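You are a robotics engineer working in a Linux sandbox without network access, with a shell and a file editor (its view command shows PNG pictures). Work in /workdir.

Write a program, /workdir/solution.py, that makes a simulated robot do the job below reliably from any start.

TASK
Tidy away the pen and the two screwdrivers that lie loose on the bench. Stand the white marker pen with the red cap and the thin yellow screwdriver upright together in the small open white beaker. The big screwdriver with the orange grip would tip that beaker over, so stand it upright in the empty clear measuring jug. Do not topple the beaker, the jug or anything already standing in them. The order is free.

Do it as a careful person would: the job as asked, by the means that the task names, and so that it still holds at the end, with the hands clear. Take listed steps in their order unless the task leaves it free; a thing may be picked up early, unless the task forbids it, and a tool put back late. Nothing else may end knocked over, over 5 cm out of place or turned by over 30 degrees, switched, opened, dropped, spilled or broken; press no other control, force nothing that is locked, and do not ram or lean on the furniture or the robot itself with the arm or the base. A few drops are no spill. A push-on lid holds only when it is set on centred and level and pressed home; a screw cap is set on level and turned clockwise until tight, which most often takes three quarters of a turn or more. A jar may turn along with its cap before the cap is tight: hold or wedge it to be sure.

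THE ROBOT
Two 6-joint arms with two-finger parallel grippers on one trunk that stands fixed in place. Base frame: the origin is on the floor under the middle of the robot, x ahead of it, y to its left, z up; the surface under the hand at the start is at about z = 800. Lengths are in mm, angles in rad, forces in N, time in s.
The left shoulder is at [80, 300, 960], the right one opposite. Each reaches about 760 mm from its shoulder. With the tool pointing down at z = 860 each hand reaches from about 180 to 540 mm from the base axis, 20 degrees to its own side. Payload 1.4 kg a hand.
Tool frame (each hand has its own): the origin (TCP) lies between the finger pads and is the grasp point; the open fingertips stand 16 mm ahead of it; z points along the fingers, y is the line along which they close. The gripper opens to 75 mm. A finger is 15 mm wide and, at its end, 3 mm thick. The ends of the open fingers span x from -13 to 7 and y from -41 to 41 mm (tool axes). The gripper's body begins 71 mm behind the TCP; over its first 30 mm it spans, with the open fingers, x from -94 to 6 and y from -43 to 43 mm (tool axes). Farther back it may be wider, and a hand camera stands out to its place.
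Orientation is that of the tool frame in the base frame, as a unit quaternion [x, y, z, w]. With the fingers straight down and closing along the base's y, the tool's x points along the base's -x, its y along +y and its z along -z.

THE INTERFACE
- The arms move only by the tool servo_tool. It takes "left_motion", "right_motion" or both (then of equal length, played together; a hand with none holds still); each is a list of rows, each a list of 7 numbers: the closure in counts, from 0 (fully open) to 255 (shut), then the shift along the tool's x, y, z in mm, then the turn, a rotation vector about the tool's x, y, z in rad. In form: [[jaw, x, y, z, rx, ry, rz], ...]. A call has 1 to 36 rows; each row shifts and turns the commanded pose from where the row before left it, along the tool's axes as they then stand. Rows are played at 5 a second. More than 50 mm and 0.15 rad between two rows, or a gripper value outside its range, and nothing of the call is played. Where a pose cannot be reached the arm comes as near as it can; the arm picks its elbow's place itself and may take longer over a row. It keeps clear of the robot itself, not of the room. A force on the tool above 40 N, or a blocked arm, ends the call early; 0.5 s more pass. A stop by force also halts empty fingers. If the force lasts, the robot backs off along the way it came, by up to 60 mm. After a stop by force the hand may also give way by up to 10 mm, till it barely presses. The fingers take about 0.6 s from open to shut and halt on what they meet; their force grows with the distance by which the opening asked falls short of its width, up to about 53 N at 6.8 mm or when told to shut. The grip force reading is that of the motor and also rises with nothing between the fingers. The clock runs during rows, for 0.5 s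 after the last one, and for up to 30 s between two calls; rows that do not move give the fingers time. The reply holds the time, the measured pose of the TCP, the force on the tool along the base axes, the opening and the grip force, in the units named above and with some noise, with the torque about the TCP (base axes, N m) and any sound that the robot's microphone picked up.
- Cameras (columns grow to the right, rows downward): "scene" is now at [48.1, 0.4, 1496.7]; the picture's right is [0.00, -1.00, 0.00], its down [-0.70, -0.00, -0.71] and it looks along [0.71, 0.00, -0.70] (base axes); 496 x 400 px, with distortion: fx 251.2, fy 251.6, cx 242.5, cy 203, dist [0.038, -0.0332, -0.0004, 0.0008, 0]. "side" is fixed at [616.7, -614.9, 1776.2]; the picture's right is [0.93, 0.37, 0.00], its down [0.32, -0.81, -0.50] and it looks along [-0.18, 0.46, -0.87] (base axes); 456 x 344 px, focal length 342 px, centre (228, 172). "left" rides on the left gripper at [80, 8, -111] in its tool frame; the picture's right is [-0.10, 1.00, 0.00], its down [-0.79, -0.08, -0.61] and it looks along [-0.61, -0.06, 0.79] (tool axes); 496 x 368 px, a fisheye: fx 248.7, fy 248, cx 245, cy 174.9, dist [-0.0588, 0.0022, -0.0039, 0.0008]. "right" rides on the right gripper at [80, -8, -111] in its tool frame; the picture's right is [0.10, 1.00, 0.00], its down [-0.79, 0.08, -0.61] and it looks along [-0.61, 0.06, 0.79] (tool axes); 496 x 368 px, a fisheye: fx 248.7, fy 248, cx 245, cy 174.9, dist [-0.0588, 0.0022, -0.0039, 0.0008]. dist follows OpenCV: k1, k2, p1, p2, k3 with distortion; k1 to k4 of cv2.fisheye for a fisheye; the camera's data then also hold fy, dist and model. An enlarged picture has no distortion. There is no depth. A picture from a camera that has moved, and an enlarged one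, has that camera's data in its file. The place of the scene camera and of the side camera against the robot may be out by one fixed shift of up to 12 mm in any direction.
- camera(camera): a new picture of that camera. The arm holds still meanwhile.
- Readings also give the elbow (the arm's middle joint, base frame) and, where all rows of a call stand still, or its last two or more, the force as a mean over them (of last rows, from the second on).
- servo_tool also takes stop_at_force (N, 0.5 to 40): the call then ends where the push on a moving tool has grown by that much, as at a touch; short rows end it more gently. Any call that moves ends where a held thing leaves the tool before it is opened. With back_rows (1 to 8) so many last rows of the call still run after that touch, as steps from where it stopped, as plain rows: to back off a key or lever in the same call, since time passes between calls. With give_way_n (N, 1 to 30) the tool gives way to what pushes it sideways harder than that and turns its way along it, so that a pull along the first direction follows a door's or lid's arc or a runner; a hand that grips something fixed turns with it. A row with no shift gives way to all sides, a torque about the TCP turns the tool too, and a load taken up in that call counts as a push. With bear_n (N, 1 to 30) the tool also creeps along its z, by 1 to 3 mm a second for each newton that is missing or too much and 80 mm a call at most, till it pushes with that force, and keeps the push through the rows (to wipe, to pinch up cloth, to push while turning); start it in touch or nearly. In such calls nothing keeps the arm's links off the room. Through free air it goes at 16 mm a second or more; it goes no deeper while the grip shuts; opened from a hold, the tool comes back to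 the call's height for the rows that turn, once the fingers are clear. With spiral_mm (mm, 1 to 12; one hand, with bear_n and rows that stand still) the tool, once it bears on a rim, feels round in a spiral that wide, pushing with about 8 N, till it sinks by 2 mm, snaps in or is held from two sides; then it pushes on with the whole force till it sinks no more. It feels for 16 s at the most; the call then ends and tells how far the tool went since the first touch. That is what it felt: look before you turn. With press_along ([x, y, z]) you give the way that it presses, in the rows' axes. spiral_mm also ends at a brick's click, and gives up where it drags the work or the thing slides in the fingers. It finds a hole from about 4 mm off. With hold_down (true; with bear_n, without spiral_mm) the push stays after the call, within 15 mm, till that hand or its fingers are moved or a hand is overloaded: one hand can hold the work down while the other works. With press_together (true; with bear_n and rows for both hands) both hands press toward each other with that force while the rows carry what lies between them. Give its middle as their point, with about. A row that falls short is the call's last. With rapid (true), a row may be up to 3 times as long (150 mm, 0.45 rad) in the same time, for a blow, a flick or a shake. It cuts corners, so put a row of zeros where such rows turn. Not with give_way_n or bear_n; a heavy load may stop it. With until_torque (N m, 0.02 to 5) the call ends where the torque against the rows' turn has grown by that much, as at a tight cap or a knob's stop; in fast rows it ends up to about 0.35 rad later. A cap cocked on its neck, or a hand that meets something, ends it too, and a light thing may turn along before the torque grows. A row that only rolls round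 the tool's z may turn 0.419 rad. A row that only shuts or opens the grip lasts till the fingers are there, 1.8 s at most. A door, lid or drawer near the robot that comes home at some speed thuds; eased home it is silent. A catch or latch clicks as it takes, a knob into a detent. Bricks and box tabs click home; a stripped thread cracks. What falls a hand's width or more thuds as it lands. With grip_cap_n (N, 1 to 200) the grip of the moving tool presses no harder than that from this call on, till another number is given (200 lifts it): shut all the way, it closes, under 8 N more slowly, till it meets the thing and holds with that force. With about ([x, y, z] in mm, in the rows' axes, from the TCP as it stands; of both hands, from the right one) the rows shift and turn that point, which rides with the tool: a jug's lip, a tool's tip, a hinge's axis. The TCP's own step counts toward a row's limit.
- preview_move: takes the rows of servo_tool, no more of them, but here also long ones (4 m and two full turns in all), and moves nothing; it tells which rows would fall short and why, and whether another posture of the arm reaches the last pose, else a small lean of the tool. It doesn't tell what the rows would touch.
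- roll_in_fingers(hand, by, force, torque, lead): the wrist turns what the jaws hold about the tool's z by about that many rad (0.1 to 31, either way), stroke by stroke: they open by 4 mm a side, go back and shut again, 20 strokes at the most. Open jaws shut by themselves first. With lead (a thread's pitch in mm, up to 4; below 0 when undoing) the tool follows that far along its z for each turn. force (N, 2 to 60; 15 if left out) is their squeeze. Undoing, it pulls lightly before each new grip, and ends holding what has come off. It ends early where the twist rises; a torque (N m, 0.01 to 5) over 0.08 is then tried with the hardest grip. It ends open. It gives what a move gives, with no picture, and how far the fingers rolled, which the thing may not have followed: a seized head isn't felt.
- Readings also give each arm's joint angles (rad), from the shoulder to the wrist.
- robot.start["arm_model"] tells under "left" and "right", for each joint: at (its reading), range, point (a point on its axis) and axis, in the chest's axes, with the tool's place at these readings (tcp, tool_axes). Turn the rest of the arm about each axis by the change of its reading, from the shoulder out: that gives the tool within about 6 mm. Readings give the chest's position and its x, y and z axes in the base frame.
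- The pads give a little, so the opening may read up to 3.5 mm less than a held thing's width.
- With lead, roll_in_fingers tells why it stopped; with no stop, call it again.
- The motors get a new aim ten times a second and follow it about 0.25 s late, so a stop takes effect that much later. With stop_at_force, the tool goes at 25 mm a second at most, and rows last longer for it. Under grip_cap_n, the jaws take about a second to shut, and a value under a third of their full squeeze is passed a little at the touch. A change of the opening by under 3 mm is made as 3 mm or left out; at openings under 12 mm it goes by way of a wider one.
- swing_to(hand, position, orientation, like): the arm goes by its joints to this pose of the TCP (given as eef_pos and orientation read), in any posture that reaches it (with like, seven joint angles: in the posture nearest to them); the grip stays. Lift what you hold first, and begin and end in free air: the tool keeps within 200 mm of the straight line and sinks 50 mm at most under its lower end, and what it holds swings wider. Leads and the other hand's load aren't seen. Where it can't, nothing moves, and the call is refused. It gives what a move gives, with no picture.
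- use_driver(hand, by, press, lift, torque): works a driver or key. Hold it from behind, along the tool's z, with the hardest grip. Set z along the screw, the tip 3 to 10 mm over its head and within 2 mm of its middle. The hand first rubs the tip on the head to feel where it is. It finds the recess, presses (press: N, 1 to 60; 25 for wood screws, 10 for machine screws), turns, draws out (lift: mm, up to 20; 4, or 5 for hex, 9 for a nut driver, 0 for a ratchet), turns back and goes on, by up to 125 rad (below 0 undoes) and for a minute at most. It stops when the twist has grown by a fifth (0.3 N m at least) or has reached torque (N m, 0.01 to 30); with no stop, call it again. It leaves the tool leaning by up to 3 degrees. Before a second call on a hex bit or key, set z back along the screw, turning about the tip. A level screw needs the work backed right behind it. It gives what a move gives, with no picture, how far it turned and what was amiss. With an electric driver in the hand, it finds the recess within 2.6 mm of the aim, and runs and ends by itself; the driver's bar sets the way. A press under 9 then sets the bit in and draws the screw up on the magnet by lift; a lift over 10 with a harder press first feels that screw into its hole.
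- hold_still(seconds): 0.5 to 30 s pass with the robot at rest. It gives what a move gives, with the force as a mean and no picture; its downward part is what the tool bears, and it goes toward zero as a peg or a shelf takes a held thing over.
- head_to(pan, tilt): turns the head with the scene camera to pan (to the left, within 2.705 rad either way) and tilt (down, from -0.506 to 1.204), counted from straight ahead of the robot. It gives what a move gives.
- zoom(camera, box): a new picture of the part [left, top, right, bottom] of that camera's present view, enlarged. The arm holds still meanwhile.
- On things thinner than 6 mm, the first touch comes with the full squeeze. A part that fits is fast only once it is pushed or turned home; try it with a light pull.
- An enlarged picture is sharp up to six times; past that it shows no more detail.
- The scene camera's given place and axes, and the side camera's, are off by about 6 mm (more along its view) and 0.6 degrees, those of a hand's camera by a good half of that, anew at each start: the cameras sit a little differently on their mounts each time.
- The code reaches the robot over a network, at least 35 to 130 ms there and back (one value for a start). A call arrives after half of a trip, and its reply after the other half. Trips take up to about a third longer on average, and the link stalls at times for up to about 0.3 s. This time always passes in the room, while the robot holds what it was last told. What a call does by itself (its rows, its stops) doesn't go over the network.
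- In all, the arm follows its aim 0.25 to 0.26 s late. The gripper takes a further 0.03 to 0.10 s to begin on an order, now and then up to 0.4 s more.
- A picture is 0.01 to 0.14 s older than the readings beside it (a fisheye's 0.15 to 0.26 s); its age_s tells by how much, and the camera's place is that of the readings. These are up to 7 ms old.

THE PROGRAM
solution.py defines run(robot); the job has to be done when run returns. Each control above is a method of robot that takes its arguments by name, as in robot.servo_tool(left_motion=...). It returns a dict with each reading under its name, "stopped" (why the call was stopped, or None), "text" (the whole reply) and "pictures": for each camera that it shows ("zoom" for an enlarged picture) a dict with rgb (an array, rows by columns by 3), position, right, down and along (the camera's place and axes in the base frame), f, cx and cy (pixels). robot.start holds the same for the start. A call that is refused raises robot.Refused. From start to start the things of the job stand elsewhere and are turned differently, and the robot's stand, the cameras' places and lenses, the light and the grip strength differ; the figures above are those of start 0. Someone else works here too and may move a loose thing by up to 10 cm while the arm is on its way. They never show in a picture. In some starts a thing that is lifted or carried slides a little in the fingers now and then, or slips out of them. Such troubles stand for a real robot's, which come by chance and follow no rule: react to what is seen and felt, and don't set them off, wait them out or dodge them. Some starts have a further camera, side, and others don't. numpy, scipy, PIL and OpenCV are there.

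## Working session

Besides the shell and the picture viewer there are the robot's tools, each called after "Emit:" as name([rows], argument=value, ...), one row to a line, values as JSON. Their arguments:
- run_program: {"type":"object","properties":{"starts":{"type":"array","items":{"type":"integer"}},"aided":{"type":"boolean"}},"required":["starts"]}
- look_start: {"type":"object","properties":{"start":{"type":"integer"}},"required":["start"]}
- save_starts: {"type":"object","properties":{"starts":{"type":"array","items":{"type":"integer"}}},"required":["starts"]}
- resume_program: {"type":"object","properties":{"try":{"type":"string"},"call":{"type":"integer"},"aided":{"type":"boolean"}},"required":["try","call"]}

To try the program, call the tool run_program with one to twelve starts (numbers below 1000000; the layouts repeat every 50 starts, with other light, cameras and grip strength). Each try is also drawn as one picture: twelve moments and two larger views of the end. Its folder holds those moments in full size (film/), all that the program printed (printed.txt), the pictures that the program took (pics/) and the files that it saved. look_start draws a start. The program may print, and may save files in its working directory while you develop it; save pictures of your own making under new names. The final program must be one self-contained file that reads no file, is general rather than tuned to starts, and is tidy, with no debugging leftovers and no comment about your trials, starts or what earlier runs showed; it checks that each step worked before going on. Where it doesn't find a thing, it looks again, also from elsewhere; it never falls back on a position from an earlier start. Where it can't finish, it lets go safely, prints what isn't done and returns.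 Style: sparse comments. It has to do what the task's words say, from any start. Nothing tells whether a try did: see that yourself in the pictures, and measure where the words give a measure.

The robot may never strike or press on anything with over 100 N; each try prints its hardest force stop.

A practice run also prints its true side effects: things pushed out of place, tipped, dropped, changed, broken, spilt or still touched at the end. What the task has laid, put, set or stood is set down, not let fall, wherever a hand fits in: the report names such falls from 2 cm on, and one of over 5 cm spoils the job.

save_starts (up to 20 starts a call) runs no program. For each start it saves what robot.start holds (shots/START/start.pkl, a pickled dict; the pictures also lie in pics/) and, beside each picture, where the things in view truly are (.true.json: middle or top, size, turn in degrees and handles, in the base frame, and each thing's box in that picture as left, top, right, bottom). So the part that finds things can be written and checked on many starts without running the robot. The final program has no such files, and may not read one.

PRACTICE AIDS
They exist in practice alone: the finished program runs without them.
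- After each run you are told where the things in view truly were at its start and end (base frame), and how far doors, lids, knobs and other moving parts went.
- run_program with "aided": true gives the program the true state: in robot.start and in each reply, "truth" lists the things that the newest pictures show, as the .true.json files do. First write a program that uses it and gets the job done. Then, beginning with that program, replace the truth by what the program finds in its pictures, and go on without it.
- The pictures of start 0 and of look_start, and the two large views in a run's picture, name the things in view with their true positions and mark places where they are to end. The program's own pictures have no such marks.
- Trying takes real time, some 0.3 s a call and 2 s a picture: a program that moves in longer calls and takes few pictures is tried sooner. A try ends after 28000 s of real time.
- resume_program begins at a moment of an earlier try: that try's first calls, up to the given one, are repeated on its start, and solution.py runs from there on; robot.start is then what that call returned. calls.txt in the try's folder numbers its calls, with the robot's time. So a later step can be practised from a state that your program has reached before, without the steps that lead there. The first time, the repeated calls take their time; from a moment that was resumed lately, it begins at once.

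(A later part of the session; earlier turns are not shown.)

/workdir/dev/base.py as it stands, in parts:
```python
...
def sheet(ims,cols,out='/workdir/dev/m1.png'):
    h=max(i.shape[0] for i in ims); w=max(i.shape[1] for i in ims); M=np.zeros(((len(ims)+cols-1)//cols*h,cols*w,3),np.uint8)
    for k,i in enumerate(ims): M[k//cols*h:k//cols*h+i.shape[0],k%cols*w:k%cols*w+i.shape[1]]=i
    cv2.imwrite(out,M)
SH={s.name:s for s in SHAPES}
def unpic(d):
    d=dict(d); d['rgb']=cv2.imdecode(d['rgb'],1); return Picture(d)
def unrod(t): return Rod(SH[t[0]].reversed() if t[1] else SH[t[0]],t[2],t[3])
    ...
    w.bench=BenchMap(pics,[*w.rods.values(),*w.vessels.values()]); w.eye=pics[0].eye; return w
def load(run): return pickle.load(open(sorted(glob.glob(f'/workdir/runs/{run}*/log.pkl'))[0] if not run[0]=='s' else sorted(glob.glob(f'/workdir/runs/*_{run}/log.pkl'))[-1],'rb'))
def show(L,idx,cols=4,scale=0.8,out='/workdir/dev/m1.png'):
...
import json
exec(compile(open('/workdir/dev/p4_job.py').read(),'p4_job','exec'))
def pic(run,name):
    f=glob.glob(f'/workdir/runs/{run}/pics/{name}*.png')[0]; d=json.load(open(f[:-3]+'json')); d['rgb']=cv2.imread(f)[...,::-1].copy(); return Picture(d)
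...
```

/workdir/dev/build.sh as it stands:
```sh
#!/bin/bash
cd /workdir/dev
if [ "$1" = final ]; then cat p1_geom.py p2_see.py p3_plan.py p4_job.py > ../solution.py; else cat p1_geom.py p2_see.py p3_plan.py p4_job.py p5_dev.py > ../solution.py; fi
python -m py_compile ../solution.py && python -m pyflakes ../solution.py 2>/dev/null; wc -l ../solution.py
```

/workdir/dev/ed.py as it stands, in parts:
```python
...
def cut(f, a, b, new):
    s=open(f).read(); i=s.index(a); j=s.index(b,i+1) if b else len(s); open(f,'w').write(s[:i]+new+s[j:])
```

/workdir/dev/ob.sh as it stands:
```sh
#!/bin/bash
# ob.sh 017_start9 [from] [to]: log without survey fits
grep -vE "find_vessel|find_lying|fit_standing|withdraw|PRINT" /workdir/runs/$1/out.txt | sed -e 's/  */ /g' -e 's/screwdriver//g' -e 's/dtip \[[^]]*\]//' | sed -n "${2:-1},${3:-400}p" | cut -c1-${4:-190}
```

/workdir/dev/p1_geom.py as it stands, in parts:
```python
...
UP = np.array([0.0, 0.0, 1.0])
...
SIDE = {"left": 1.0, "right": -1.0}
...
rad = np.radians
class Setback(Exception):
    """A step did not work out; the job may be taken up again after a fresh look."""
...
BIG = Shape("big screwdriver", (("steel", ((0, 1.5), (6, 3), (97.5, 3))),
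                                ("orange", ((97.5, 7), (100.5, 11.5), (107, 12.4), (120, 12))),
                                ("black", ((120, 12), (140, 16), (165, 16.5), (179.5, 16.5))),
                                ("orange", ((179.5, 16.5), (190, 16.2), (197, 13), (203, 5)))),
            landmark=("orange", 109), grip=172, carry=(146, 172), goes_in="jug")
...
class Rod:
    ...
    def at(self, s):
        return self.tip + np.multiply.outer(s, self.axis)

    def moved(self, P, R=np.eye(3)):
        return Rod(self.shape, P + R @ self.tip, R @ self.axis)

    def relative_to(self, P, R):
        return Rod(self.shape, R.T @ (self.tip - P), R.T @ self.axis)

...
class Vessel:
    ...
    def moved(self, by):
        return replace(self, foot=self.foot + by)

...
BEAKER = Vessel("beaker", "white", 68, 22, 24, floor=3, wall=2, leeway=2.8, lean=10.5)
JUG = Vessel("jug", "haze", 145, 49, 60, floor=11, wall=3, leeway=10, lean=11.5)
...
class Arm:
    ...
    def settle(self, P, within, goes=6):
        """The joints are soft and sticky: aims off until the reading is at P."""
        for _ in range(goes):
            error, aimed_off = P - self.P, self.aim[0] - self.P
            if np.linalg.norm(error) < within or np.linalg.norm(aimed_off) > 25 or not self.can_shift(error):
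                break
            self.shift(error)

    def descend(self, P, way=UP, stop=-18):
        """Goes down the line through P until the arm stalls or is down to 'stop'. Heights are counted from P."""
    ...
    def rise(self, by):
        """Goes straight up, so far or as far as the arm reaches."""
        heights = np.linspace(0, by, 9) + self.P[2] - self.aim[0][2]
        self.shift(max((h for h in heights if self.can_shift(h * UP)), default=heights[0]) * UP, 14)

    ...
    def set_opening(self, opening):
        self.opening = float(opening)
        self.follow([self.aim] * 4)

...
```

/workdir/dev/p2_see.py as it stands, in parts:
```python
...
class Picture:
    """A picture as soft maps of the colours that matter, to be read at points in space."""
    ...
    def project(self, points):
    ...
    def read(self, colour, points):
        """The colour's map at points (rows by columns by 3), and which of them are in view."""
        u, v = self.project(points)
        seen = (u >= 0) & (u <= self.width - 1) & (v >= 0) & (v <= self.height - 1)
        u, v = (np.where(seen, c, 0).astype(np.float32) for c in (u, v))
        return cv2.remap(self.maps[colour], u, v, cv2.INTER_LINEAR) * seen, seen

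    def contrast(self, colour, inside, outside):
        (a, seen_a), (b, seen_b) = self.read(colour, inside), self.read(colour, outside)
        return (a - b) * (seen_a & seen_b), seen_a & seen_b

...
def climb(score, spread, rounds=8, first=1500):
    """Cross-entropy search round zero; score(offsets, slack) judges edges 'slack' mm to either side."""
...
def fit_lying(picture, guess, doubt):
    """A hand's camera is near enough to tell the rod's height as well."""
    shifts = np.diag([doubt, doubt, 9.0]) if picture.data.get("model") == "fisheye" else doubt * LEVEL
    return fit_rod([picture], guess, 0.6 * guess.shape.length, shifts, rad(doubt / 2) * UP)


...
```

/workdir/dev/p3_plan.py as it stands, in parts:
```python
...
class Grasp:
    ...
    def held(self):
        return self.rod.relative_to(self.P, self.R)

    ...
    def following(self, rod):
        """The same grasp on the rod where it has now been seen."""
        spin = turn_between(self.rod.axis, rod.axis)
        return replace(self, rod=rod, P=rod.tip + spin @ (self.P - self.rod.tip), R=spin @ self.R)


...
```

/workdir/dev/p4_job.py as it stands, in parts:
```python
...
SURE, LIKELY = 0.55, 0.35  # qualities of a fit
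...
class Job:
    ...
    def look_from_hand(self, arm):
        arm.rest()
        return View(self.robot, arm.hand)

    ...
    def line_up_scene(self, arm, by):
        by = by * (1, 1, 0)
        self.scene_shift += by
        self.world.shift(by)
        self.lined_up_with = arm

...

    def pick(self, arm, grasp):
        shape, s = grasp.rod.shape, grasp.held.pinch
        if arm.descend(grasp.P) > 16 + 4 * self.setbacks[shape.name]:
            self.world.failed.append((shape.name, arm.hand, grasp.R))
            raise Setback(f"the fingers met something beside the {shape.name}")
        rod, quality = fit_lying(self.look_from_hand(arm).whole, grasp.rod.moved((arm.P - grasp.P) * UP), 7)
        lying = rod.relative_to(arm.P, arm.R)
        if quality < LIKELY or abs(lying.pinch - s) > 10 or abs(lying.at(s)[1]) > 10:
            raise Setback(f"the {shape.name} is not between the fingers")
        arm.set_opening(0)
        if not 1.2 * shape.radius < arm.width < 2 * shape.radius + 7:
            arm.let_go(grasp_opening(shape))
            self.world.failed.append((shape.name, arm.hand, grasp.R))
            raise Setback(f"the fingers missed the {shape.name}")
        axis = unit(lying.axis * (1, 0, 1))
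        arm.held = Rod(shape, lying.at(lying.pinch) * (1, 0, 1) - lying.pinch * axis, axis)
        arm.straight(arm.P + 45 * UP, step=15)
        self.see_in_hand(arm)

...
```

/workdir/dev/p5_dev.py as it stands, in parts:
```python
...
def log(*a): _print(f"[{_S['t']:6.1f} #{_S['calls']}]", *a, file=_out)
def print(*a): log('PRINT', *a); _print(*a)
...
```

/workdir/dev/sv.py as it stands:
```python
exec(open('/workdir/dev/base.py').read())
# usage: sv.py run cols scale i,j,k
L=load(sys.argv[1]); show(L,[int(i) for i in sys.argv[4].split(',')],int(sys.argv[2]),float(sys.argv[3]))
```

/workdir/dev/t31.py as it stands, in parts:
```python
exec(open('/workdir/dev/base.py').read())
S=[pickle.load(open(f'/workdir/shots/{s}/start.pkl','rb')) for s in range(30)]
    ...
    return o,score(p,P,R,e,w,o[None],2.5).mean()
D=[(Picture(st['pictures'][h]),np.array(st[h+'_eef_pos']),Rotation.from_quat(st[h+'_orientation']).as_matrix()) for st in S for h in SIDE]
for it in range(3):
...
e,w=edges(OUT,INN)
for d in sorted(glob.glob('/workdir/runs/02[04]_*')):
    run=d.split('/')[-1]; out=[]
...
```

```bash
cd /workdir/dev; cat > t32.py <<'E'
exec(open('/workdir/dev/base.py').read())
S0=pickle.load(open(f'/workdir/shots/0/start.pkl','rb'))
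OUT=np.array([(14,3),(-8,6.8),(-16,9.3),(-48,22.7)]); INN=np.array([(14,-3.),(0,-15),(-16,-24),(-40,-41)])
def edges(low):
    zo=np.linspace(14,low,16); zi=np.linspace(14,max(low,-40),16)
    o=np.c_[np.full(16,6.),37.5+np.interp(-zo,-OUT[:,0],OUT[:,1]),zo]; i=np.c_[np.interp(-zi,-INN[:,0],INN[:,1]),np.full(16,37.5),zi]
    e=np.vstack([o,i]); w=np.repeat([[0,1.,0],[0,-1,0]],16,0)
    return np.vstack([e,e*(1,-1,1)]),np.vstack([w,-w])
def fit(p,P,R,low,focal):
    e,w=edges(low); al=p.axes[2]
    def score(offs,slack):
        a,b=(P+((e+k*slack*w)[None]-offs[:,None,:3])@R.T for k in(-1,1))
        if focal: a,b=(x+((x-p.eye)@al*offs[:,3:])[...,None]*al for x in(a,b))
        return p.contrast('black',a,b)[0].mean(1)
    return climb(score,np.r_[np.full(3,4.),0.025*focal+1e-9])
rows=[]
for d in sorted(glob.glob('/workdir/runs/02[04]_*')+glob.glob('/workdir/runs/01[789]_*')):
    run=d.split('/')[-1]; cal={}
    try: L=pickle.load(open(d+'/log.pkl','rb'))
    except Exception: continue
    for h in SIDE:
        p=pic(run,'000_'+h); st=S0
        R=Rotation.from_quat(st[h+'_orientation']).as_matrix(); p0=Picture(st['pictures'][h]); rel=p0.axes@R; R2=p.axes.T@rel
        P=p.eye-R2@((p0.eye-np.array(st[h+'_eef_pos']))@R)
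        cal[h]=[np.zeros(4),fit(p,P,R2,-48,0),fit(p,P,R2,-16,0),fit(p,P,R2,-48,1)]
    for e in L:
        if e['tag']!='pick' or e['q']<0.5: continue
        p=unpic(e['pic']); h=min(SIDE,key=lambda h:np.linalg.norm(e['arms'][h][0]-p.eye)); P,R,w=e['arms'][h]; rod=unrod(e['fit'])
        tips=np.array([(x,y*w/2,16) for x in(-6,6) for y in(-1,1)]); floor=(P+tips@R.T)[:,2].min()
        s=rod.relative_to(P,R).pinch; r=[]
        for o in cal[h]:
            c=rod.at(s); c=c+(c-p.eye)@p.axes[2]*-o[3]*p.axes[2]+R@o[:3]
            r.append(c[2]-floor-{'m':9,'t':5.4,'b':15}[rod.shape.name[0]])
        rows.append((rod.shape.name[0],*r,cal[h][3][3],cal[h][3][:3]@rel[2]))
for n in 'mtb':
    A=np.array([r[1:] for r in rows if r[0]==n]); print(n,len(A),'mean',A[:,:4].mean(0),'sd',A[:,:4].std(0),'min',A[:,:4].min(0),'max',A[:,:4].max(0))
A=np.array([r[1:] for r in rows]); print('focal sd',A[:,4].std().round(3),A[:,4].mean().round(3),'along sd',A[:,5].std(), np.corrcoef(A[:,4],A[:,5])[0,1])
E
python t32.py
```

```text
m 68 mean [ 1.3 -0.3 -1.7 -0.6] sd [3.9 3.6 3.7 3.3] min [-12.5 -16.9 -23.2 -17. ] max [12.2  9.5  4.6  6.2]
t 66 mean [-1.6 -4.2 -5.8 -4.7] sd [3.7 2.7 2.8 2.7] min [-14.4 -12.3 -12.2 -11.9] max [7.9 3.4 2.3 2.8]
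b 62 mean [ 0.8  0.5 -1.1  0.6] sd [4.4 3.8 3.7 3.7] min [-11.3  -8.6 -11.5  -8.3] max [8.3 7.9 6.9 8.2]
focal sd 0.012 -0.005 along sd 2.338424109648422 -0.3006676285694821
```

```bash
cd /workdir/dev; python - <<'E'
exec(open('/workdir/dev/base.py').read())
L=load('024_start86'); ims=[]
for i in (124,125,142,143):
    e=L[i]; p=unpic(e['pic']); P,R,w=e['arms']['right']
    im=cv2.resize((255*(p.data['rgb'][...,::-1]/255.)**0.5).astype(np.uint8),None,fx=2.2,fy=2.2,interpolation=cv2.INTER_CUBIC)
    for sd in(-1,1):
        for pt in((6,sd*w/2,16),(6,sd*w/2,0),(-7,sd*w/2,16),(6,sd*w/2,-30)):
            u,v=p.project(P+R@np.array(pt,float)); cv2.circle(im,(int(u*2.2),int(v*2.2)),2,(0,255,0),-1)
    ims.append(im[130:560,380:730])
sheet(ims,4)
E
```

```text
(no output)
```

View /workdir/dev/m1.png

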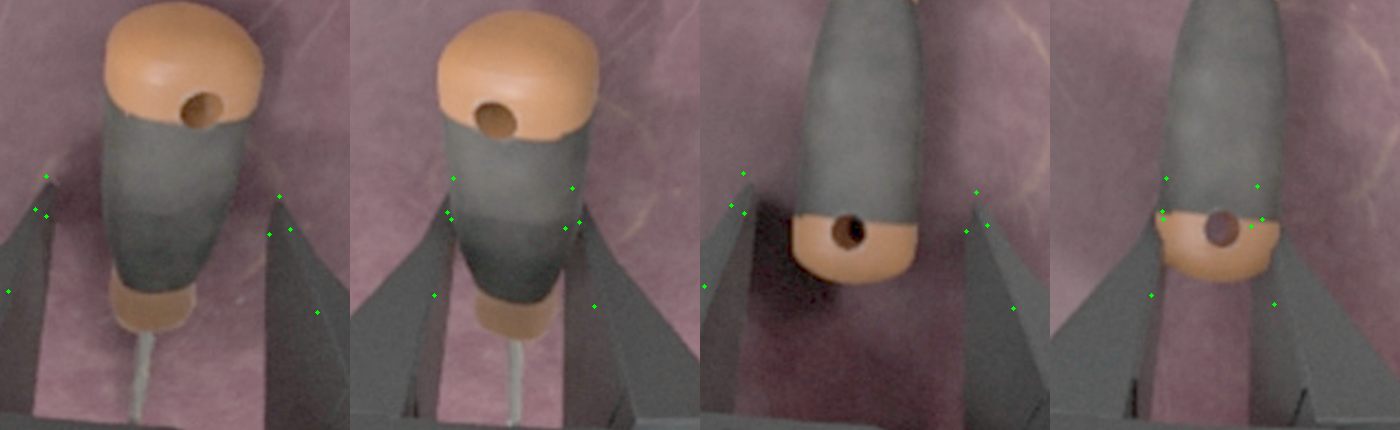

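```bash
cd /workdir/dev; python - <<'E'
import re,glob,numpy as np
rows={}
for d in sorted(glob.glob('/workdir/runs/02[04]_*')+glob.glob('/workdir/runs/01[789]_*')):
    for l in open(d+'/out.txt'):
        m=re.search(r'choose_grasp (\w+) \w+ (left|right).*slant (-?\d+).* lay (\S+)',l)
        if m: name,hand,sl,lay=m[1],m[2],int(m[3]),m[4]
        m=re.search(r'pick pinch ([\d.]+) at \[(.*?)\].* w ([\d.]+)',l)
        if m and lay=='None': rows.setdefault(name,[]).append((float(m[3]),float(m[1]),sl))
for n,r in rows.items():
    r=sorted(r); print(n,len(r),'pinch',np.percentile([x[1] for x in r],[0,10,50,90,100]).round(0),r[:8],r[-2:])
E
```

```text
marker 41 pinch [103. 106. 110. 116. 121.] [(15.5, 107.6, 12), (15.6, 105.9, 12), (15.6, 107.6, 26), (15.6, 110.5, 5), (15.6, 111.7, 12), (15.7, 109.0, 26), (16.6, 108.6, 12), (16.7, 109.3, 26)] [(19.4, 107.6, 26), (19.4, 120.7, 26)]
thin 42 pinch [ 99. 101. 105. 109. 112.] [(9.3, 102.6, 12), (9.5, 100.5, 19), (10.2, 101.4, 12), (10.3, 108.0, 12), (10.4, 103.2, 19), (10.4, 104.9, 5), (10.4, 105.6, 19), (10.5, 102.8, 5)] [(10.8, 104.2, 26), (10.8, 105.2, 19)]
big 40 pinch [167. 169. 172. 175. 178.] [(24.4, 177.8, 26), (31.1, 173.6, 12), (31.3, 173.7, 12), (31.3, 173.8, 12), (31.5, 169.6, 12), (31.5, 170.6, 19), (31.6, 167.2, 26), (31.6, 168.8, 5)] [(33.2, 172.4, 5), (33.9, 171.4, 26)]
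```

```bash
cd /workdir/dev; python - <<'E'
from ed import *
cut('p4_job.py','    def pick(self, arm, grasp):','        arm.set_opening(0)\n','''    def reach_down(self, arm, grasp):
        """Sets the open fingers on the bench on either side of the rod. Returns the rod in the tool frame."""
        shape, s = grasp.rod.shape, grasp.held.pinch
        for _ in range(3):
            if arm.descend(grasp.P) > 16 + 4 * self.setbacks[shape.name]:
                self.world.failed.append((shape.name, arm.hand, grasp.R))
                raise Setback(f"the fingers met something beside the {shape.name}")
            picture, expected = self.look_from_hand(arm).whole, grasp.rod.moved((arm.P - grasp.P) * UP)
            rod, quality = fit_lying(picture, expected, 7)
            ray = expected.at(s) - picture.eye  # the bench under the fingers tells the range better than the picture
            lying = rod.moved(ray * (expected.at(s) - rod.at(s))[2] / ray[2]).relative_to(arm.P, arm.R)
            if quality < LIKELY or abs(lying.at(s)[1]) > 10:
                break
            if abs(lying.pinch - s) < 8:
                return lying
            error = (s - lying.pinch) * rod.axis
            self.line_up_scene(arm, error)
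            grasp = grasp.following(grasp.rod.moved(error))
            arm.rise(20)
            arm.settle(arm.P + error, 2)
        self.world.failed.append((shape.name, arm.hand, grasp.R))
        raise Setback(f"the {shape.name} is not between the fingers")

    def pick(self, arm, grasp):
        shape, lying = grasp.rod.shape, self.reach_down(arm, grasp)
''')
E
grep -n "def pick" -B3 -A16 p4_job.py; cat ed.py
```

```text
299-        self.world.failed.append((shape.name, arm.hand, grasp.R))
300-        raise Setback(f"the {shape.name} is not between the fingers")
301-
302:    def pick(self, arm, grasp):
303-        shape, lying = grasp.rod.shape, self.reach_down(arm, grasp)
304-        arm.set_opening(0)
305-        if not 1.2 * shape.radius < arm.width < 2 * shape.radius + 7:
306-            arm.let_go(grasp_opening(shape))
307-            self.world.failed.append((shape.name, arm.hand, grasp.R))
308-            raise Setback(f"the fingers missed the {shape.name}")
309-        axis = unit(lying.axis * (1, 0, 1))
310-        arm.held = Rod(shape, lying.at(lying.pinch) * (1, 0, 1) - lying.pinch * axis, axis)
311-        arm.straight(arm.P + 45 * UP, step=15)
312-        self.see_in_hand(arm)
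313-
314-    # setting down
315-
316-    def lay(self, arm, P, R):
317-        self.go(arm, P + 45 * UP, R)
318-        self.see_in_hand(arm)
def sub(f, a, b):
    s=open(f).read(); assert s.count(a)==1, (f,a,s.count(a)); open(f,'w').write(s.replace(a,b))
def cut(f, a, b, new):
    s=open(f).read(); i=s.index(a); j=s.index(b,i+1) if b else len(s); open(f,'w').write(s[:i]+new+s[j:])
```

```bash
cd /workdir/dev; ./build.sh
```

```text
1708 ../solution.py
```

Emit:
run_program(starts=[37,87,137,86], aided=true)

```text
start 37: the program ran to its end; ended at 482 s after 415 calls; force stops 0; side effects: none; picture: runs/025_start37/film.png
truly, at the start (base frame, mm): marker pen middle [599.0, 190.0, 809.0], turned -17.0 degrees; concentrate beaker middle [627.0, 100.0, 834.0], turned 115.0 degrees; precision driver middle [576.0, 335.0, 805.0], turned 73.0 degrees; cross screwdriver middle [528.0, -251.0, 815.0], turned -175.0 degrees; measuring jug middle [554.0, -62.0, 872.0], turned -5.0 degrees; meter probe middle [672.0, -338.0, 805.0], turned -90.0 degrees; probe lead middle [672.0, -195.0, 815.0]; meter probe middle [702.0, -338.0, 805.0], turned -90.0 degrees; servo motor middle [695.0, 385.0, 813.0], turned -55.0 degrees; multimeter dial middle [727.0, -200.0, 839.0], turned to 0.0 degrees (shut 0.0, open 120.0); probe lead middle [743.0, -299.0, 809.0]; vice screw middle [720.0, 451.0, 822.0], turned to 0.0 degrees (shut 0.0, open 1800.0); lithium cell middle [730.0, -430.0, 812.0], turned -90.0 degrees; multimeter middle [739.0, -200.0, 820.0], turned -90.0 degrees; lithium cell middle [730.0, -464.0, 812.0], turned -90.0 degrees; cell tray middle [730.0, -465.0, 805.0], turned -90.0 degrees
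truly, at the end (base frame, mm): marker pen middle [631.0, 86.0, 871.0], turned -103.0 degrees; concentrate beaker middle [631.0, 99.0, 834.0], turned 114.0 degrees; precision driver middle [638.0, 109.0, 863.0], turned -144.0 degrees; cross screwdriver middle [564.0, -42.0, 906.0], turned -148.0 degrees; measuring jug middle [554.0, -62.0, 872.0], turned -5.0 degrees
truly, parts that move: multimeter dial turns from 0 (shut) to 120 (open) degrees: 0 at the start, 0 to 0 on the way, 0 at the end; vice screw turns from 0 (shut) to 1800 (open) degrees: 0 at the start, 0 to 0 on the way, 0 at the end; left robot wheel turns from 0 (shut) to 360 (open) degrees: -0 at the start, -0 to -0 on the way, -0 at the end; vice jaw slides from 0 (shut) to 30 (open) mm: 0 at the start, 0 to 0 on the way, 0 at the end; robot power switch slides from 0 (shut) to 8 (open) mm: -0 at the start, -0 to -0 on the way, -0 at the end; test motor disc turns from 0 (shut) to 360 (open) degrees: -0 at the start, -0 to -0 on the way, -0 at the end
Setback: the marker pen is not where it was.
Done: the pen and the thin screwdriver stand in the beaker, the big screwdriver in the jug.

start 87: the program ran to its end; ended at 469 s after 436 calls; force stops 0; side effects: none; picture: runs/025_start87/film.png
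truly, at the start (base frame, mm): marker pen middle [599.0, 190.0, 809.0], turned -17.0 degrees; concentrate beaker middle [627.0, 100.0, 834.0], turned 115.0 degrees; precision driver middle [576.0, 335.0, 805.0], turned 73.0 degrees; cross screwdriver middle [528.0, -251.0, 815.0], turned -175.0 degrees; measuring jug middle [554.0, -62.0, 872.0], turned -5.0 degrees; meter probe middle [672.0, -338.0, 805.0], turned -90.0 degrees; probe lead middle [672.0, -195.0, 815.0]; servo motor middle [695.0, 385.0, 813.0], turned -55.0 degrees; meter probe middle [702.0, -338.0, 805.0], turned -90.0 degrees; multimeter dial middle [727.0, -200.0, 839.0], turned to 0.0 degrees (shut 0.0, open 120.0); probe lead middle [743.0, -299.0, 809.0]; vice screw middle [720.0, 451.0, 822.0], turned to 0.0 degrees (shut 0.0, open 1800.0); multimeter middle [739.0, -200.0, 820.0], turned -90.0 degrees; lithium cell middle [730.0, -430.0, 812.0], turned -90.0 degrees; vice jaw middle [720.0, 493.0, 826.0], slid to 0.0 (shut 0.0, open 30.0); lithium cell middle [730.0, -464.0, 812.0], turned -90.0 degrees
truly, at the end (base frame, mm): marker pen middle [629.0, 85.0, 870.0], turned -100.0 degrees; concentrate beaker middle [630.0, 97.0, 834.0], turned 115.0 degrees; precision driver middle [621.0, 107.0, 864.0], turned -83.0 degrees; cross screwdriver middle [566.0, -43.0, 906.0], turned -128.0 degrees; measuring jug middle [554.0, -62.0, 872.0], turned -5.0 degrees
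truly, parts that move: multimeter dial turns from 0 (shut) to 120 (open) degrees: 0 at the start, 0 to 0 on the way, 0 at the end; vice screw turns from 0 (shut) to 1800 (open) degrees: 0 at the start, 0 to 0 on the way, 0 at the end; vice jaw slides from 0 (shut) to 30 (open) mm: 0 at the start, 0 to 0 on the way, 0 at the end; left robot wheel turns from 0 (shut) to 360 (open) degrees: -0 at the start, -0 to -0 on the way, -0 at the end; robot power switch slides from 0 (shut) to 8 (open) mm: -0 at the start, -0 to -0 on the way, -0 at the end; test motor disc turns from 0 (shut) to 360 (open) degrees: -0 at the start, -0 to -0 on the way, -0 at the end
Done: the pen and the thin screwdriver stand in the beaker, the big screwdriver in the jug.

start 137: the program ran to its end; ended at 748 s after 761 calls; force stops 0; side effects: water jug tipped; water jug was pushed out of place; concentrate beaker was pushed out of place; picture: runs/025_start137/film.png
truly, at the start (base frame, mm): marker pen middle [599.0, 190.0, 809.0], turned -17.0 degrees; concentrate beaker middle [627.0, 100.0, 834.0], turned 115.0 degrees; precision driver middle [576.0, 335.0, 805.0], turned 73.0 degrees; cross screwdriver middle [528.0, -251.0, 815.0], turned -175.0 degrees; measuring jug middle [554.0, -62.0, 872.0], turned -5.0 degrees; meter probe middle [672.0, -338.0, 805.0], turned -90.0 degrees; probe lead middle [672.0, -195.0, 815.0]; servo motor middle [695.0, 385.0, 813.0], turned -55.0 degrees; meter probe middle [702.0, -338.0, 805.0], turned -90.0 degrees; multimeter dial middle [727.0, -200.0, 839.0], turned to 0.0 degrees (shut 0.0, open 120.0); probe lead middle [743.0, -299.0, 809.0]; vice screw middle [720.0, 451.0, 822.0], turned to 0.0 degrees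 (shut 0.0, open 1800.0); multimeter middle [739.0, -200.0, 820.0], turned -90.0 degrees; lithium cell middle [730.0, -430.0, 812.0], turned -90.0 degrees; vice jaw middle [720.0, 493.0, 826.0], slid to 0.0 (shut 0.0, open 30.0); lithium cell middle [730.0, -464.0, 812.0], turned -90.0 degrees
truly, at the end (base frame, mm): marker pen middle [625.0, 112.0, 871.0], turned -109.0 degrees; concentrate beaker middle [624.0, 126.0, 834.0], turned 155.0 degrees; precision driver middle [613.0, 121.0, 863.0], turned 42.0 degrees; cross screwdriver middle [599.0, -407.0, 815.0], turned -73.0 degrees; measuring jug middle [629.0, 17.0, 853.0], turned -66.0 degrees
truly, parts that move: multimeter dial turns from 0 (shut) to 120 (open) degrees: 0 at the start, 0 to 0 on the way, 0 at the end; vice screw turns from 0 (shut) to 1800 (open) degrees: 0 at the start, 0 to 0 on the way, 0 at the end; vice jaw slides from 0 (shut) to 30 (open) mm: 0 at the start, 0 to 0 on the way, 0 at the end; left robot wheel turns from 0 (shut) to 360 (open) degrees: -0 at the start, -0 to -0 on the way, -0 at the end; robot power switch slides from 0 (shut) to 8 (open) mm: -0 at the start, -0 to -0 on the way, -0 at the end; test motor disc turns from 0 (shut) to 360 (open) degrees: -0 at the start, -0 to -0 on the way, -0 at the end
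Setback: the big screwdriver is not where it was.
Setback: the big screwdriver is not seen well at the jug.
Not done: the big screwdriver is not seen standing in the jug.

start 86: the program ran to its end; ended at 473 s after 442 calls; force stops 0; side effects: none; picture: runs/025_start86/film.png
truly, at the start (base frame, mm): marker pen middle [588.0, 250.0, 809.0], turned 98.0 degrees; concentrate beaker middle [586.0, 15.0, 834.0], turned 168.0 degrees; precision driver middle [478.0, 205.0, 805.0], turned -47.0 degrees; cross screwdriver middle [547.0, -494.0, 815.0], turned -62.0 degrees; measuring jug middle [501.0, -123.0, 872.0], turned -160.0 degrees; probe lead middle [672.0, -245.0, 815.0]; meter probe middle [672.0, -388.0, 805.0], turned -90.0 degrees; servo motor middle [695.0, 335.0, 813.0], turned -55.0 degrees; meter probe middle [702.0, -388.0, 805.0], turned -90.0 degrees; multimeter dial middle [727.0, -250.0, 839.0], turned to 0.0 degrees (shut 0.0, open 120.0); vice screw middle [720.0, 401.0, 822.0], turned to 0.0 degrees (shut 0.0, open 1800.0); multimeter middle [739.0, -250.0, 820.0], turned -90.0 degrees; probe lead middle [743.0, -349.0, 809.0]; vice jaw middle [720.0, 443.0, 826.0], slid to 0.0 (shut 0.0, open 30.0); board vice middle [720.0, 470.0, 820.0], turned -90.0 degrees; relay middle [765.0, 335.0, 809.0], turned -80.0 degrees
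truly, at the end (base frame, mm): marker pen middle [593.0, 1.0, 871.0], turned -61.0 degrees; concentrate beaker middle [590.0, 13.0, 834.0], turned 166.0 degrees; precision driver middle [578.0, 15.0, 863.0], turned 17.0 degrees; cross screwdriver middle [533.0, -139.0, 904.0], turned 111.0 degrees; measuring jug middle [501.0, -123.0, 872.0], turned -160.0 degrees; screen cloth middle [527.0, 803.0, 801.0], its own corners [[411.0, 912.0, 801.0], [417.0, 694.0, 802.0], [637.0, 699.0, 801.0], [631.0, 917.0, 801.0]], 100% lying open
truly, parts that move: multimeter dial turns from 0 (shut) to 120 (open) degrees: 0 at the start, 0 to 0 on the way, 0 at the end; vice screw turns from 0 (shut) to 1800 (open) degrees: 0 at the start, 0 to 0 on the way, 0 at the end; vice jaw slides from 0 (shut) to 30 (open) mm: 0 at the start, 0 to 0 on the way, 0 at the end; test motor disc turns from 0 (shut) to 360 (open) degrees: -0 at the start, -0 to -0 on the way, -0 at the end; left robot wheel turns from 0 (shut) to 360 (open) degrees: -0 at the start, -0 to -0 on the way, -0 at the end; robot power switch slides from 0 (shut) to 8 (open) mm: -0 at the start, -0 to -0 on the way, -0 at the end
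Setback: the marker pen is not where it was.
Done: the pen and the thin screwdriver stand in the beaker, the big screwdriver in the jug.
```

```bash
cd /workdir/dev; grep -n "big" /workdir/runs/025_start137/out.txt | grep choose_grasp | head; N=$(./ob.sh 025_start137 1 900 | grep -n "choose_grasp big" | head -1 | cut -d: -f1); ./ob.sh 025_start137 $N $((N+62)) 210; cat t21.py
```

```text
182:[ 342.5 #322] choose_grasp big screwdriver right turned=False slant -20 cost 0.30 later 1.24 lay [ 547.7 -299.7  818.9] (1.7s)
209:[ 403.5 #370] choose_grasp big screwdriver right turned=False slant 12 cost 0.00 later 0.37 lay None (0.4s)
224:[ 434.1 #390] choose_grasp big screwdriver right turned=False slant 12 cost 0.00 later 0.37 lay None (0.3s)
[ 342.5 #322] choose_grasp big  right turned=False slant -20 cost 0.30 later 1.24 lay [ 547.7 -299.7 818.9] (1.7s)
[ 355.1 #326] see_below big  q 0.87 d [-6.2 14.3 -1.7] ang 0.1 err [ 3.1 3.7 -0.2] #137
[ 355.1 #326] see_below big  q 0.87 d [-6.2 14.3 -1.6] ang 0.2 err [ 3.1 3.6 -0.1] #138
[ 357.6 #329] see_below big  q 0.86 d [ 0.6 -0.5 -0.4] ang 0.2 err [ 3.7 3.2 -0.6] #139
[ 357.6 #329] see_below big  q 0.86 d [ 0.6 -0.6 -0.3] ang 0.3 err [ 3.6 3.2 -0.5] #140
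[ 359.2 #331] check_vessel beaker q 0.76 d [ 0.1 -0.1 0. ] at [638. 107.2 800. ] err [7. 9.2] #141
[ 359.2 #332] check_vessel jug q 0.75 d [0.4 0. 0. ] at [544.3 -55.7 800. ] err [4.2 5.1] #142
[ 359.2 #332] come_over (3.3s)
[ 367.1 #340] descend height 0.5 off [-0.4 0.1 0.5] lag [ -1.9 -1.5 -16.5] (0.0s)
[ 367.9 #342] reach_down big  q 0.83 d [-2. -0.1 2.5] ang 0.5 err [1.7 2.9 2.3] #143
[ 369.9 #343] set_opening 0 -> width 32.9 (0.0s)
[ 372.8 #346] see_in_hand big  q 0.61 d [ 1. 0.1 -0. ] ang 0.7 err [ 7.7 2.2 -0.9] #144
[ 372.8 #346] pick pinch 142.9 at [0. 0. 2.6] axis [-0.94, 0.01, 0.35] w 32.9 (0.3s)
[ 381.6 #350] see_in_hand big  q 0.61 d [0.1 1.8 0. ] ang 0.8 err [-4.2 6.4 -0.4] #145
[ 389.1 #358] descend height -1.6 off [ 0.7 -0.5 -1.6] lag [ 0. 0.3 -11.2] (0.0s)
[ 391.5 #360] set_opening 63 -> width 62.5 (0.0s)
[ 391.5 #360] lay (0.3s)
[ 403.5 #370] survey left ['big '] shift [ 0.6 -5.5 0. ] (2.6s)
[ 403.5 #370] choose_grasp big  right turned=False slant 12 cost 0.00 later 0.37 lay None (0.4s)
[ 422.1 #380] see_below big  q 0.84 d [ 12.5 -38.9 -4.9] ang 1.7 err [-5.5 1. -3.4] #155
[ 422.1 #380] see_below big  q 0.84 d [ 12.5 -39. -5. ] ang 1.7 err [-5.5 1. -3.5] #156
[ 422.1 #380] come_over SETBACK the big  is not where it was
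[ 434.1 #390] survey left ['big '] shift [ 0.6 -5.5 0. ] (2.9s)
[ 434.1 #390] choose_grasp big  right turned=False slant 12 cost 0.00 later 0.37 lay None (0.3s)
[ 452.0 #399] see_below big  q 0.82 d [-8.7 14.5 -1.1] ang 1.0 err [-3.5 2.5 0.4] #166
[ 452.0 #399] see_below big  q 0.83 d [-8.8 14.6 -1.5] ang 0.9 err [-3.6 2.6 0. ] #167
[ 455.4 #403] see_below big  q 0.86 d [-0.5 -0.7 0.1] ang 0.3 err [-4.3 1.9 0.1] #168
[ 455.4 #403] see_below big  q 0.85 d [-0.6 -0.6 0. ] ang 0.3 err [-4.3 1.9 0.1] #169
[ 457.3 #405] check_vessel beaker q 0.76 d [-0.1 0.1 0. ] at [632.2 110.7 800. ] err [ 1.2 12.7] #170
[ 457.3 #406] check_vessel jug q 0.74 d [ 0.2 -0. 0. ] at [538.5 -52.3 800. ] err [-1.6 8.5] #171
[ 457.3 #406] come_over (2.2s)
[ 465.2 #414] descend height 1.0 off [-0.2 0.3 1. ] lag [ -3.9 -0.5 -13.1] (0.0s)
[ 466.1 #416] reach_down big  q 0.87 d [ 1.1 -0.6 -3.1] ang 0.0 err [-3.2 1.3 -1.9] #172
[ 468.1 #417] set_opening 0 -> width 29.4 (0.0s)
[ 471.0 #420] see_in_hand big  q 0.83 d [-0.1 -0.7 0. ] ang 6.4 err [-3.1 0. 1.6] #173
[ 471.0 #420] pick pinch 175.0 at [0. 0.4 0.4] axis [-0.97, 0.11, -0.21] w 29.3 (0.3s)
[ 471.0 #421] check_vessel beaker q 0.77 d [-0. -0. 0.] at [632.1 110.7 800. ] err [ 1.1 12.7] #174
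[ 471.0 #422] check_vessel jug q 0.74 d [0.1 0.1 0. ] at [538.6 -52.2 800. ] err [-1.4 8.6] #175
[ 489.1 #428] aim_camera jug q 0.66 turn [-1.5 9.2 5.9] range 6.6 #176
[ 490.4 #430] see_in_hand big  q 0.66 d [-1.1 0.3 -3.5] ang 5.5 err [-3.8 -3.3 0.1] #177
[ 490.4 #431] check_vessel jug q 0.61 d [ 8.9 17.4 0. ] at [547.6 -34.8 800. ] err [-3.5 9. ] #178
[ 490.4 #433] aim_camera jug q 0.59 turn [-2.6 8.6 3.8] range 3.7 #179
[ 490.4 #433] locate big  q 0.37 d [-4.4 10.2 8.8] ang 6.5 relerr [3.4 2.7 3.3] tip [-50.8 -7.8 162.9] ax [0.15, -0.02] views 2 #180
[ 492.9 #434] bring_over_vessel pinch 178.6 droop -4.8 cost 0.65 spot [ 4.3 -2.5 11. ] axis [0.17, -0.1, 0.98] way [-0.03, 0.02, 1.0] z [0.79, 0.43, -0.44] shift [-4.9 -1.9 0. ] (1.2s)
[ 492.9 #435] check_vessel jug q 0.11 d [ 2.7 12.4 0. ] at [554.6 -32.5 800. ] err [-76. -49.] #181
[ 492.9 #437] steer 152 views 0 droop -4.8 (0.4s)
[ 492.9 #437] lower_in SETBACK the big  doesn't come to rest over the jug
[ 492.9 #438] check_vessel beaker q 0.01 d [ -9. -12.2 0. ] at [627.5 88.3 800. ] err [ 3.5 -37.7] #183
[ 498.3 #445] aim_camera jug q 0.30 turn [ 4. -5. 5.2] range 9.9 #185
[ 500.7 #449] aim_camera jug q 0.03 turn [ 2.1 -3.4 7. ] range 5.8 #186
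[ 503.8 #453] aim_camera jug q 0.00 turn [ 3.3 0.9 -0.9] range 2.1 #187
[ 506.7 #457] aim_camera jug q 0.36 turn [ 3.8 -5.6 6.7] range 0.4 #188
[ 507.9 #459] see_in_hand big  q 0.79 d [ 0.2 -0.2 -0. ] ang 0.2 err [-2.6 -7.3 -0.6] #189
[ 507.9 #460] check_vessel jug q 0.03 d [ 1.8 11.8 0. ] at [553.7 -33.2 800. ] err [-69.6 -63. ] #190
[ 512.7 #467] aim_camera jug q 0.32 turn [ 4.1 -5.3 4.8] range 9.1 #192
[ 515.1 #471] aim_camera jug q 0.14 turn [ 1.2 -3.6 6.4] range 7.1 #193
[ 518.1 #475] aim_camera jug q -0.02 turn [ 2.1 2.3 -0.9] range 2.9 #194
[ 521.1 #479] aim_camera jug q 0.03 turn [ 0.5 -5.1 2.4] range 3.3 #195
[ 522.3 #481] see_in_hand big  q 0.79 d [ 0. -0.1 -0.3] ang 0.2 err [-2.6 -7.6 -0.2] #196
[ 522.3 #482] check_vessel jug q 0.06 d [ 1.1 11.7 0. ] at [553. -33.3 800. ] err [-70.3 -63.1] #197
[ 526.9 #489] aim_camera jug q 0.28 turn [ 4.1 -5.8 4.6] range 4.3 #199
[ 529.4 #493] aim_camera jug q 0.28 turn [-0.3 -2.8 9.7] range 4.1 #200
[ 532.5 #497] aim_camera jug q 0.06 turn [ 2.7 0.5 -0.3] range 3.2 #201
exec(open('/workdir/dev/base.py').read())
L=load(sys.argv[1]); last=None
for i,e in enumerate(L):
    T=e['truth']; 
    if 'concentrate beaker' not in T: continue
    s=[(n[:4],[round(c) for c in T[n]['centre']],round(T[n].get('tilt',0))) for n in sys.argv[2].split(',') if n in T]
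    if s!=last: print(i,e['t'],e['tag'],s)
    last=s
```

View /workdir/runs/025_start137/film.png

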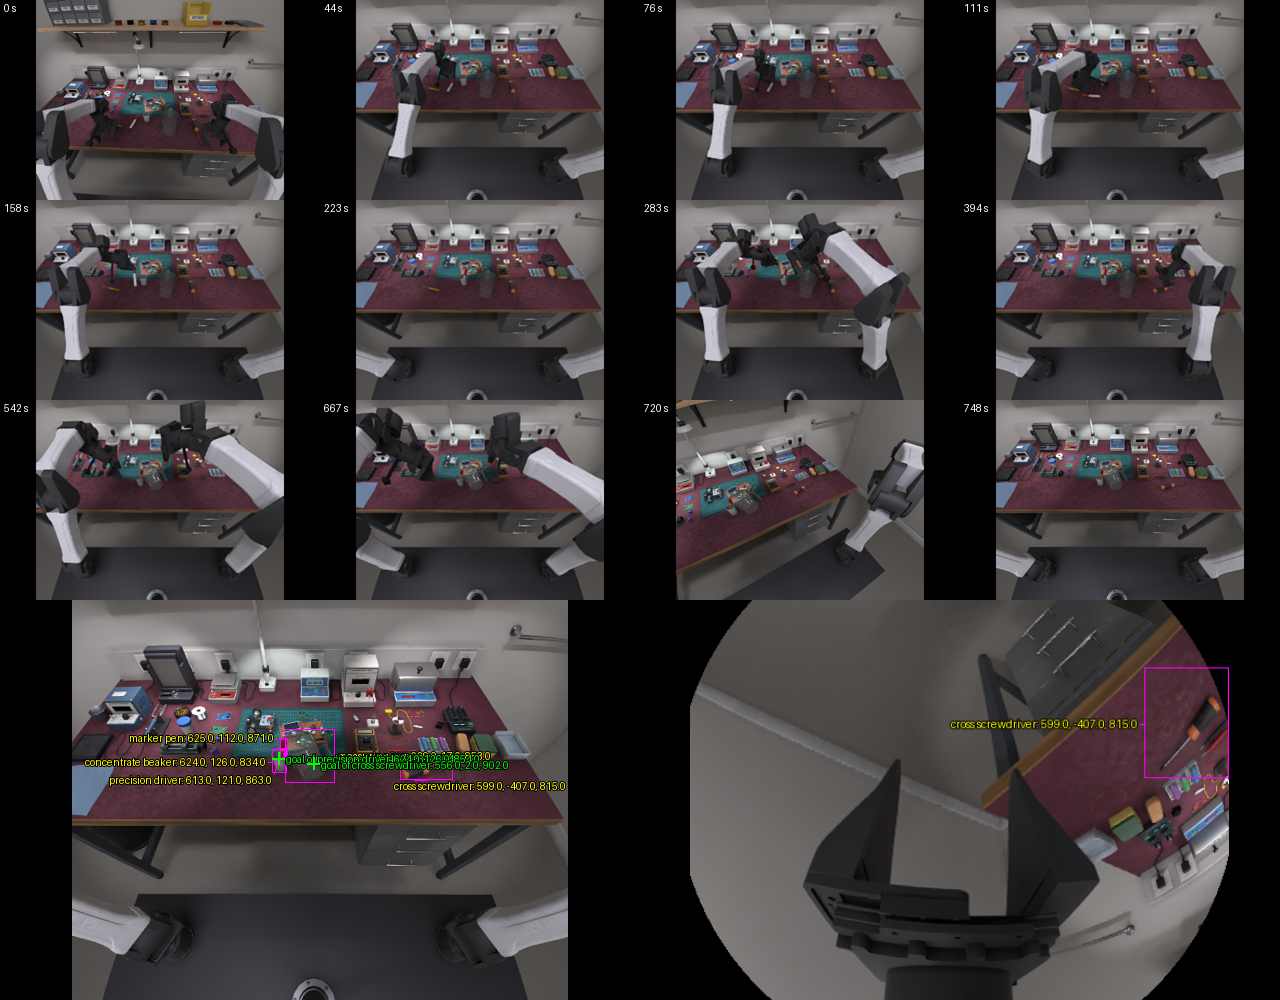

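```bash
cd /workdir/dev; python t21.py 025_start137 "measuring jug,cross screwdriver" | tail -22 | head -12; python sv.py 025_start137 3 0.85 173,176,177,180,181; sed -n '420,436p' /workdir/runs/025_start137/calls.txt | tr '\n' ';'
```

```text
146 403.5 find_vessel [('meas', [554, -62, 872], 0), ('cros', [568, -350, 815], 0)]
155 422.1 see_below [('meas', [554, -62, 872], 0), ('cros', [591, -401, 815], 0)]
173 471.0 see_in_hand [('meas', [554, -62, 872], 0), ('cros', [583, -401, 843], 11)]
176 489.1 aim_camera [('meas', [564, -49, 879], 16), ('cros', [511, -56, 1054], 83)]
181 492.9 check_vessel [('meas', [637, 4, 852], 86), ('cros', [560, -56, 1059], 82)]
182 492.9 find_vessel [('meas', [629, 17, 853], 85), ('cros', [560, -56, 1059], 82)]
185 498.3 aim_camera [('meas', [629, 17, 853], 85), ('cros', [544, -71, 1058], 86)]
187 503.8 aim_camera [('meas', [629, 17, 853], 85), ('cros', [544, -72, 1058], 86)]
189 507.9 see_in_hand [('meas', [629, 17, 853], 85), ('cros', [544, -72, 1059], 86)]
199 526.9 aim_camera [('meas', [629, 17, 853], 85), ('cros', [544, -73, 1059], 86)]
201 532.5 aim_camera [('meas', [629, 17, 853], 85), ('cros', [544, -73, 1060], 86)]
206 542.1 aim_camera [('meas', [629, 17, 853], 85), ('cros', [528, -50, 1059], 86)]
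420 471.1 s camera;421 471.4 s zoom;422 471.6 s zoom;423 476.3 s servo_tool;424 480.7 s servo_tool;425 488.2 s servo_tool;426 489.1 s servo_tool;427 489.2 s camera;428 489.5 s zoom;429 490.4 s servo_tool;430 490.5 s camera;431 490.8 s zoom;432 490.9 s camera;433 491.1 s zoom;434 492.9 s servo_tool;435 493.0 s zoom;436 493.2 s zoom;
```

View /workdir/dev/m1.png

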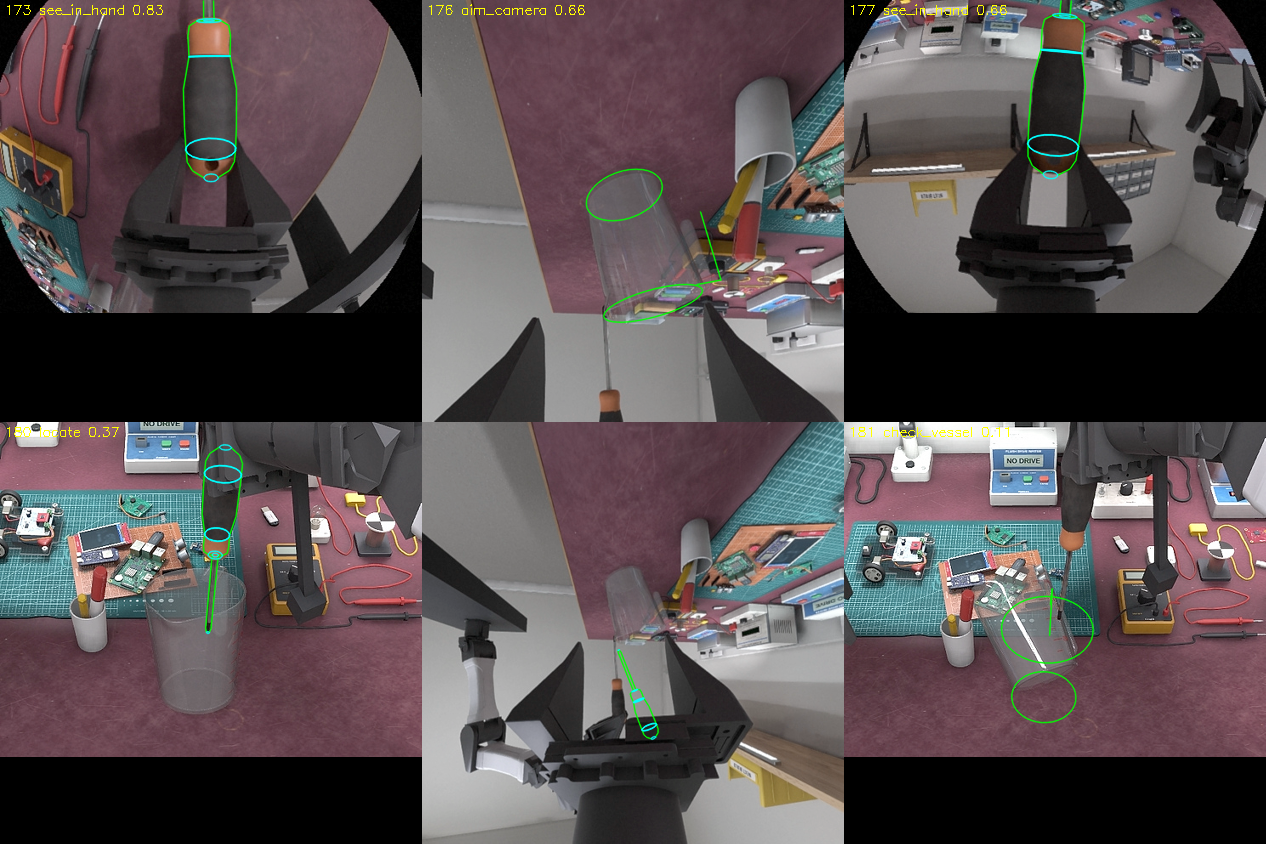

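```bash
cd /workdir/dev; cat > t33.py <<'E'
exec(open('/workdir/dev/base.py').read())
TN={'marker pen':'marker pen','thin screwdriver':'precision driver','big screwdriver':'cross screwdriver'}
rows={}
for d in sorted(glob.glob('/workdir/runs/02[045]_*')+glob.glob('/workdir/runs/01[89]_*')):
    try: L=pickle.load(open(d+'/log.pkl','rb'))
    except Exception: continue
    fresh=False
    for k,e in enumerate(L):
        if e['tag'] in('pick','reach_down'): fresh=True
        if e['tag']=='locate' and fresh and TN[e['fit'][0]] in e['truth']:
            fresh=False; n=e['fit'][0]; t=e['truth'][TN[n]]; sh=SH[n]
            tipz=t['centre'][2]-np.sin(rad(abs(t['tilt'])))*sh.length/2
            v=JUG if sh is BIG else BEAKER
            g=unrod(e['guess'])
            rows.setdefault(n,[]).append((tipz-800-v.height,g.tip[2]+4-800-v.height,d[-11:]))
for n,r in rows.items():
    r.sort(); print(n,len(r),'true over rim',np.percentile([x[0] for x in r],[0,5,25,50,75,100]),'read',np.percentile([x[1] for x in r],[0,5,50,100]),[(round(a),round(b),c) for a,b,c in r[:4]])
E
python t33.py
```

```text
marker pen 34 true over rim [15.3 16.  20.  24.9 30.1 45.8] read [19.2 20.8 25.6 39.6] [(15, 24, '020_start12'), (16, 27, '019_start18'), (16, 28, '019_start28'), (17, 21, '020_start74')]
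thin screwdriver 38 true over rim [10.2 13.3 20.5 27.6 29.1 50.7] read [19.  22.2 32.8 37.8] [(10, 24, '020_start28'), (11, 33, '018_start16'), (14, 32, '019_start28'), (14, 23, '025_start87')]
big screwdriver 38 true over rim [ 4.4  8.  14.2 19.5 26.  35. ] read [16.6 22.5 29.6 37.3] [(4, 25, '020_start74'), (6, 29, '019_start20'), (8, 17, '25_start137'), (11, 26, '020_start14')]
```

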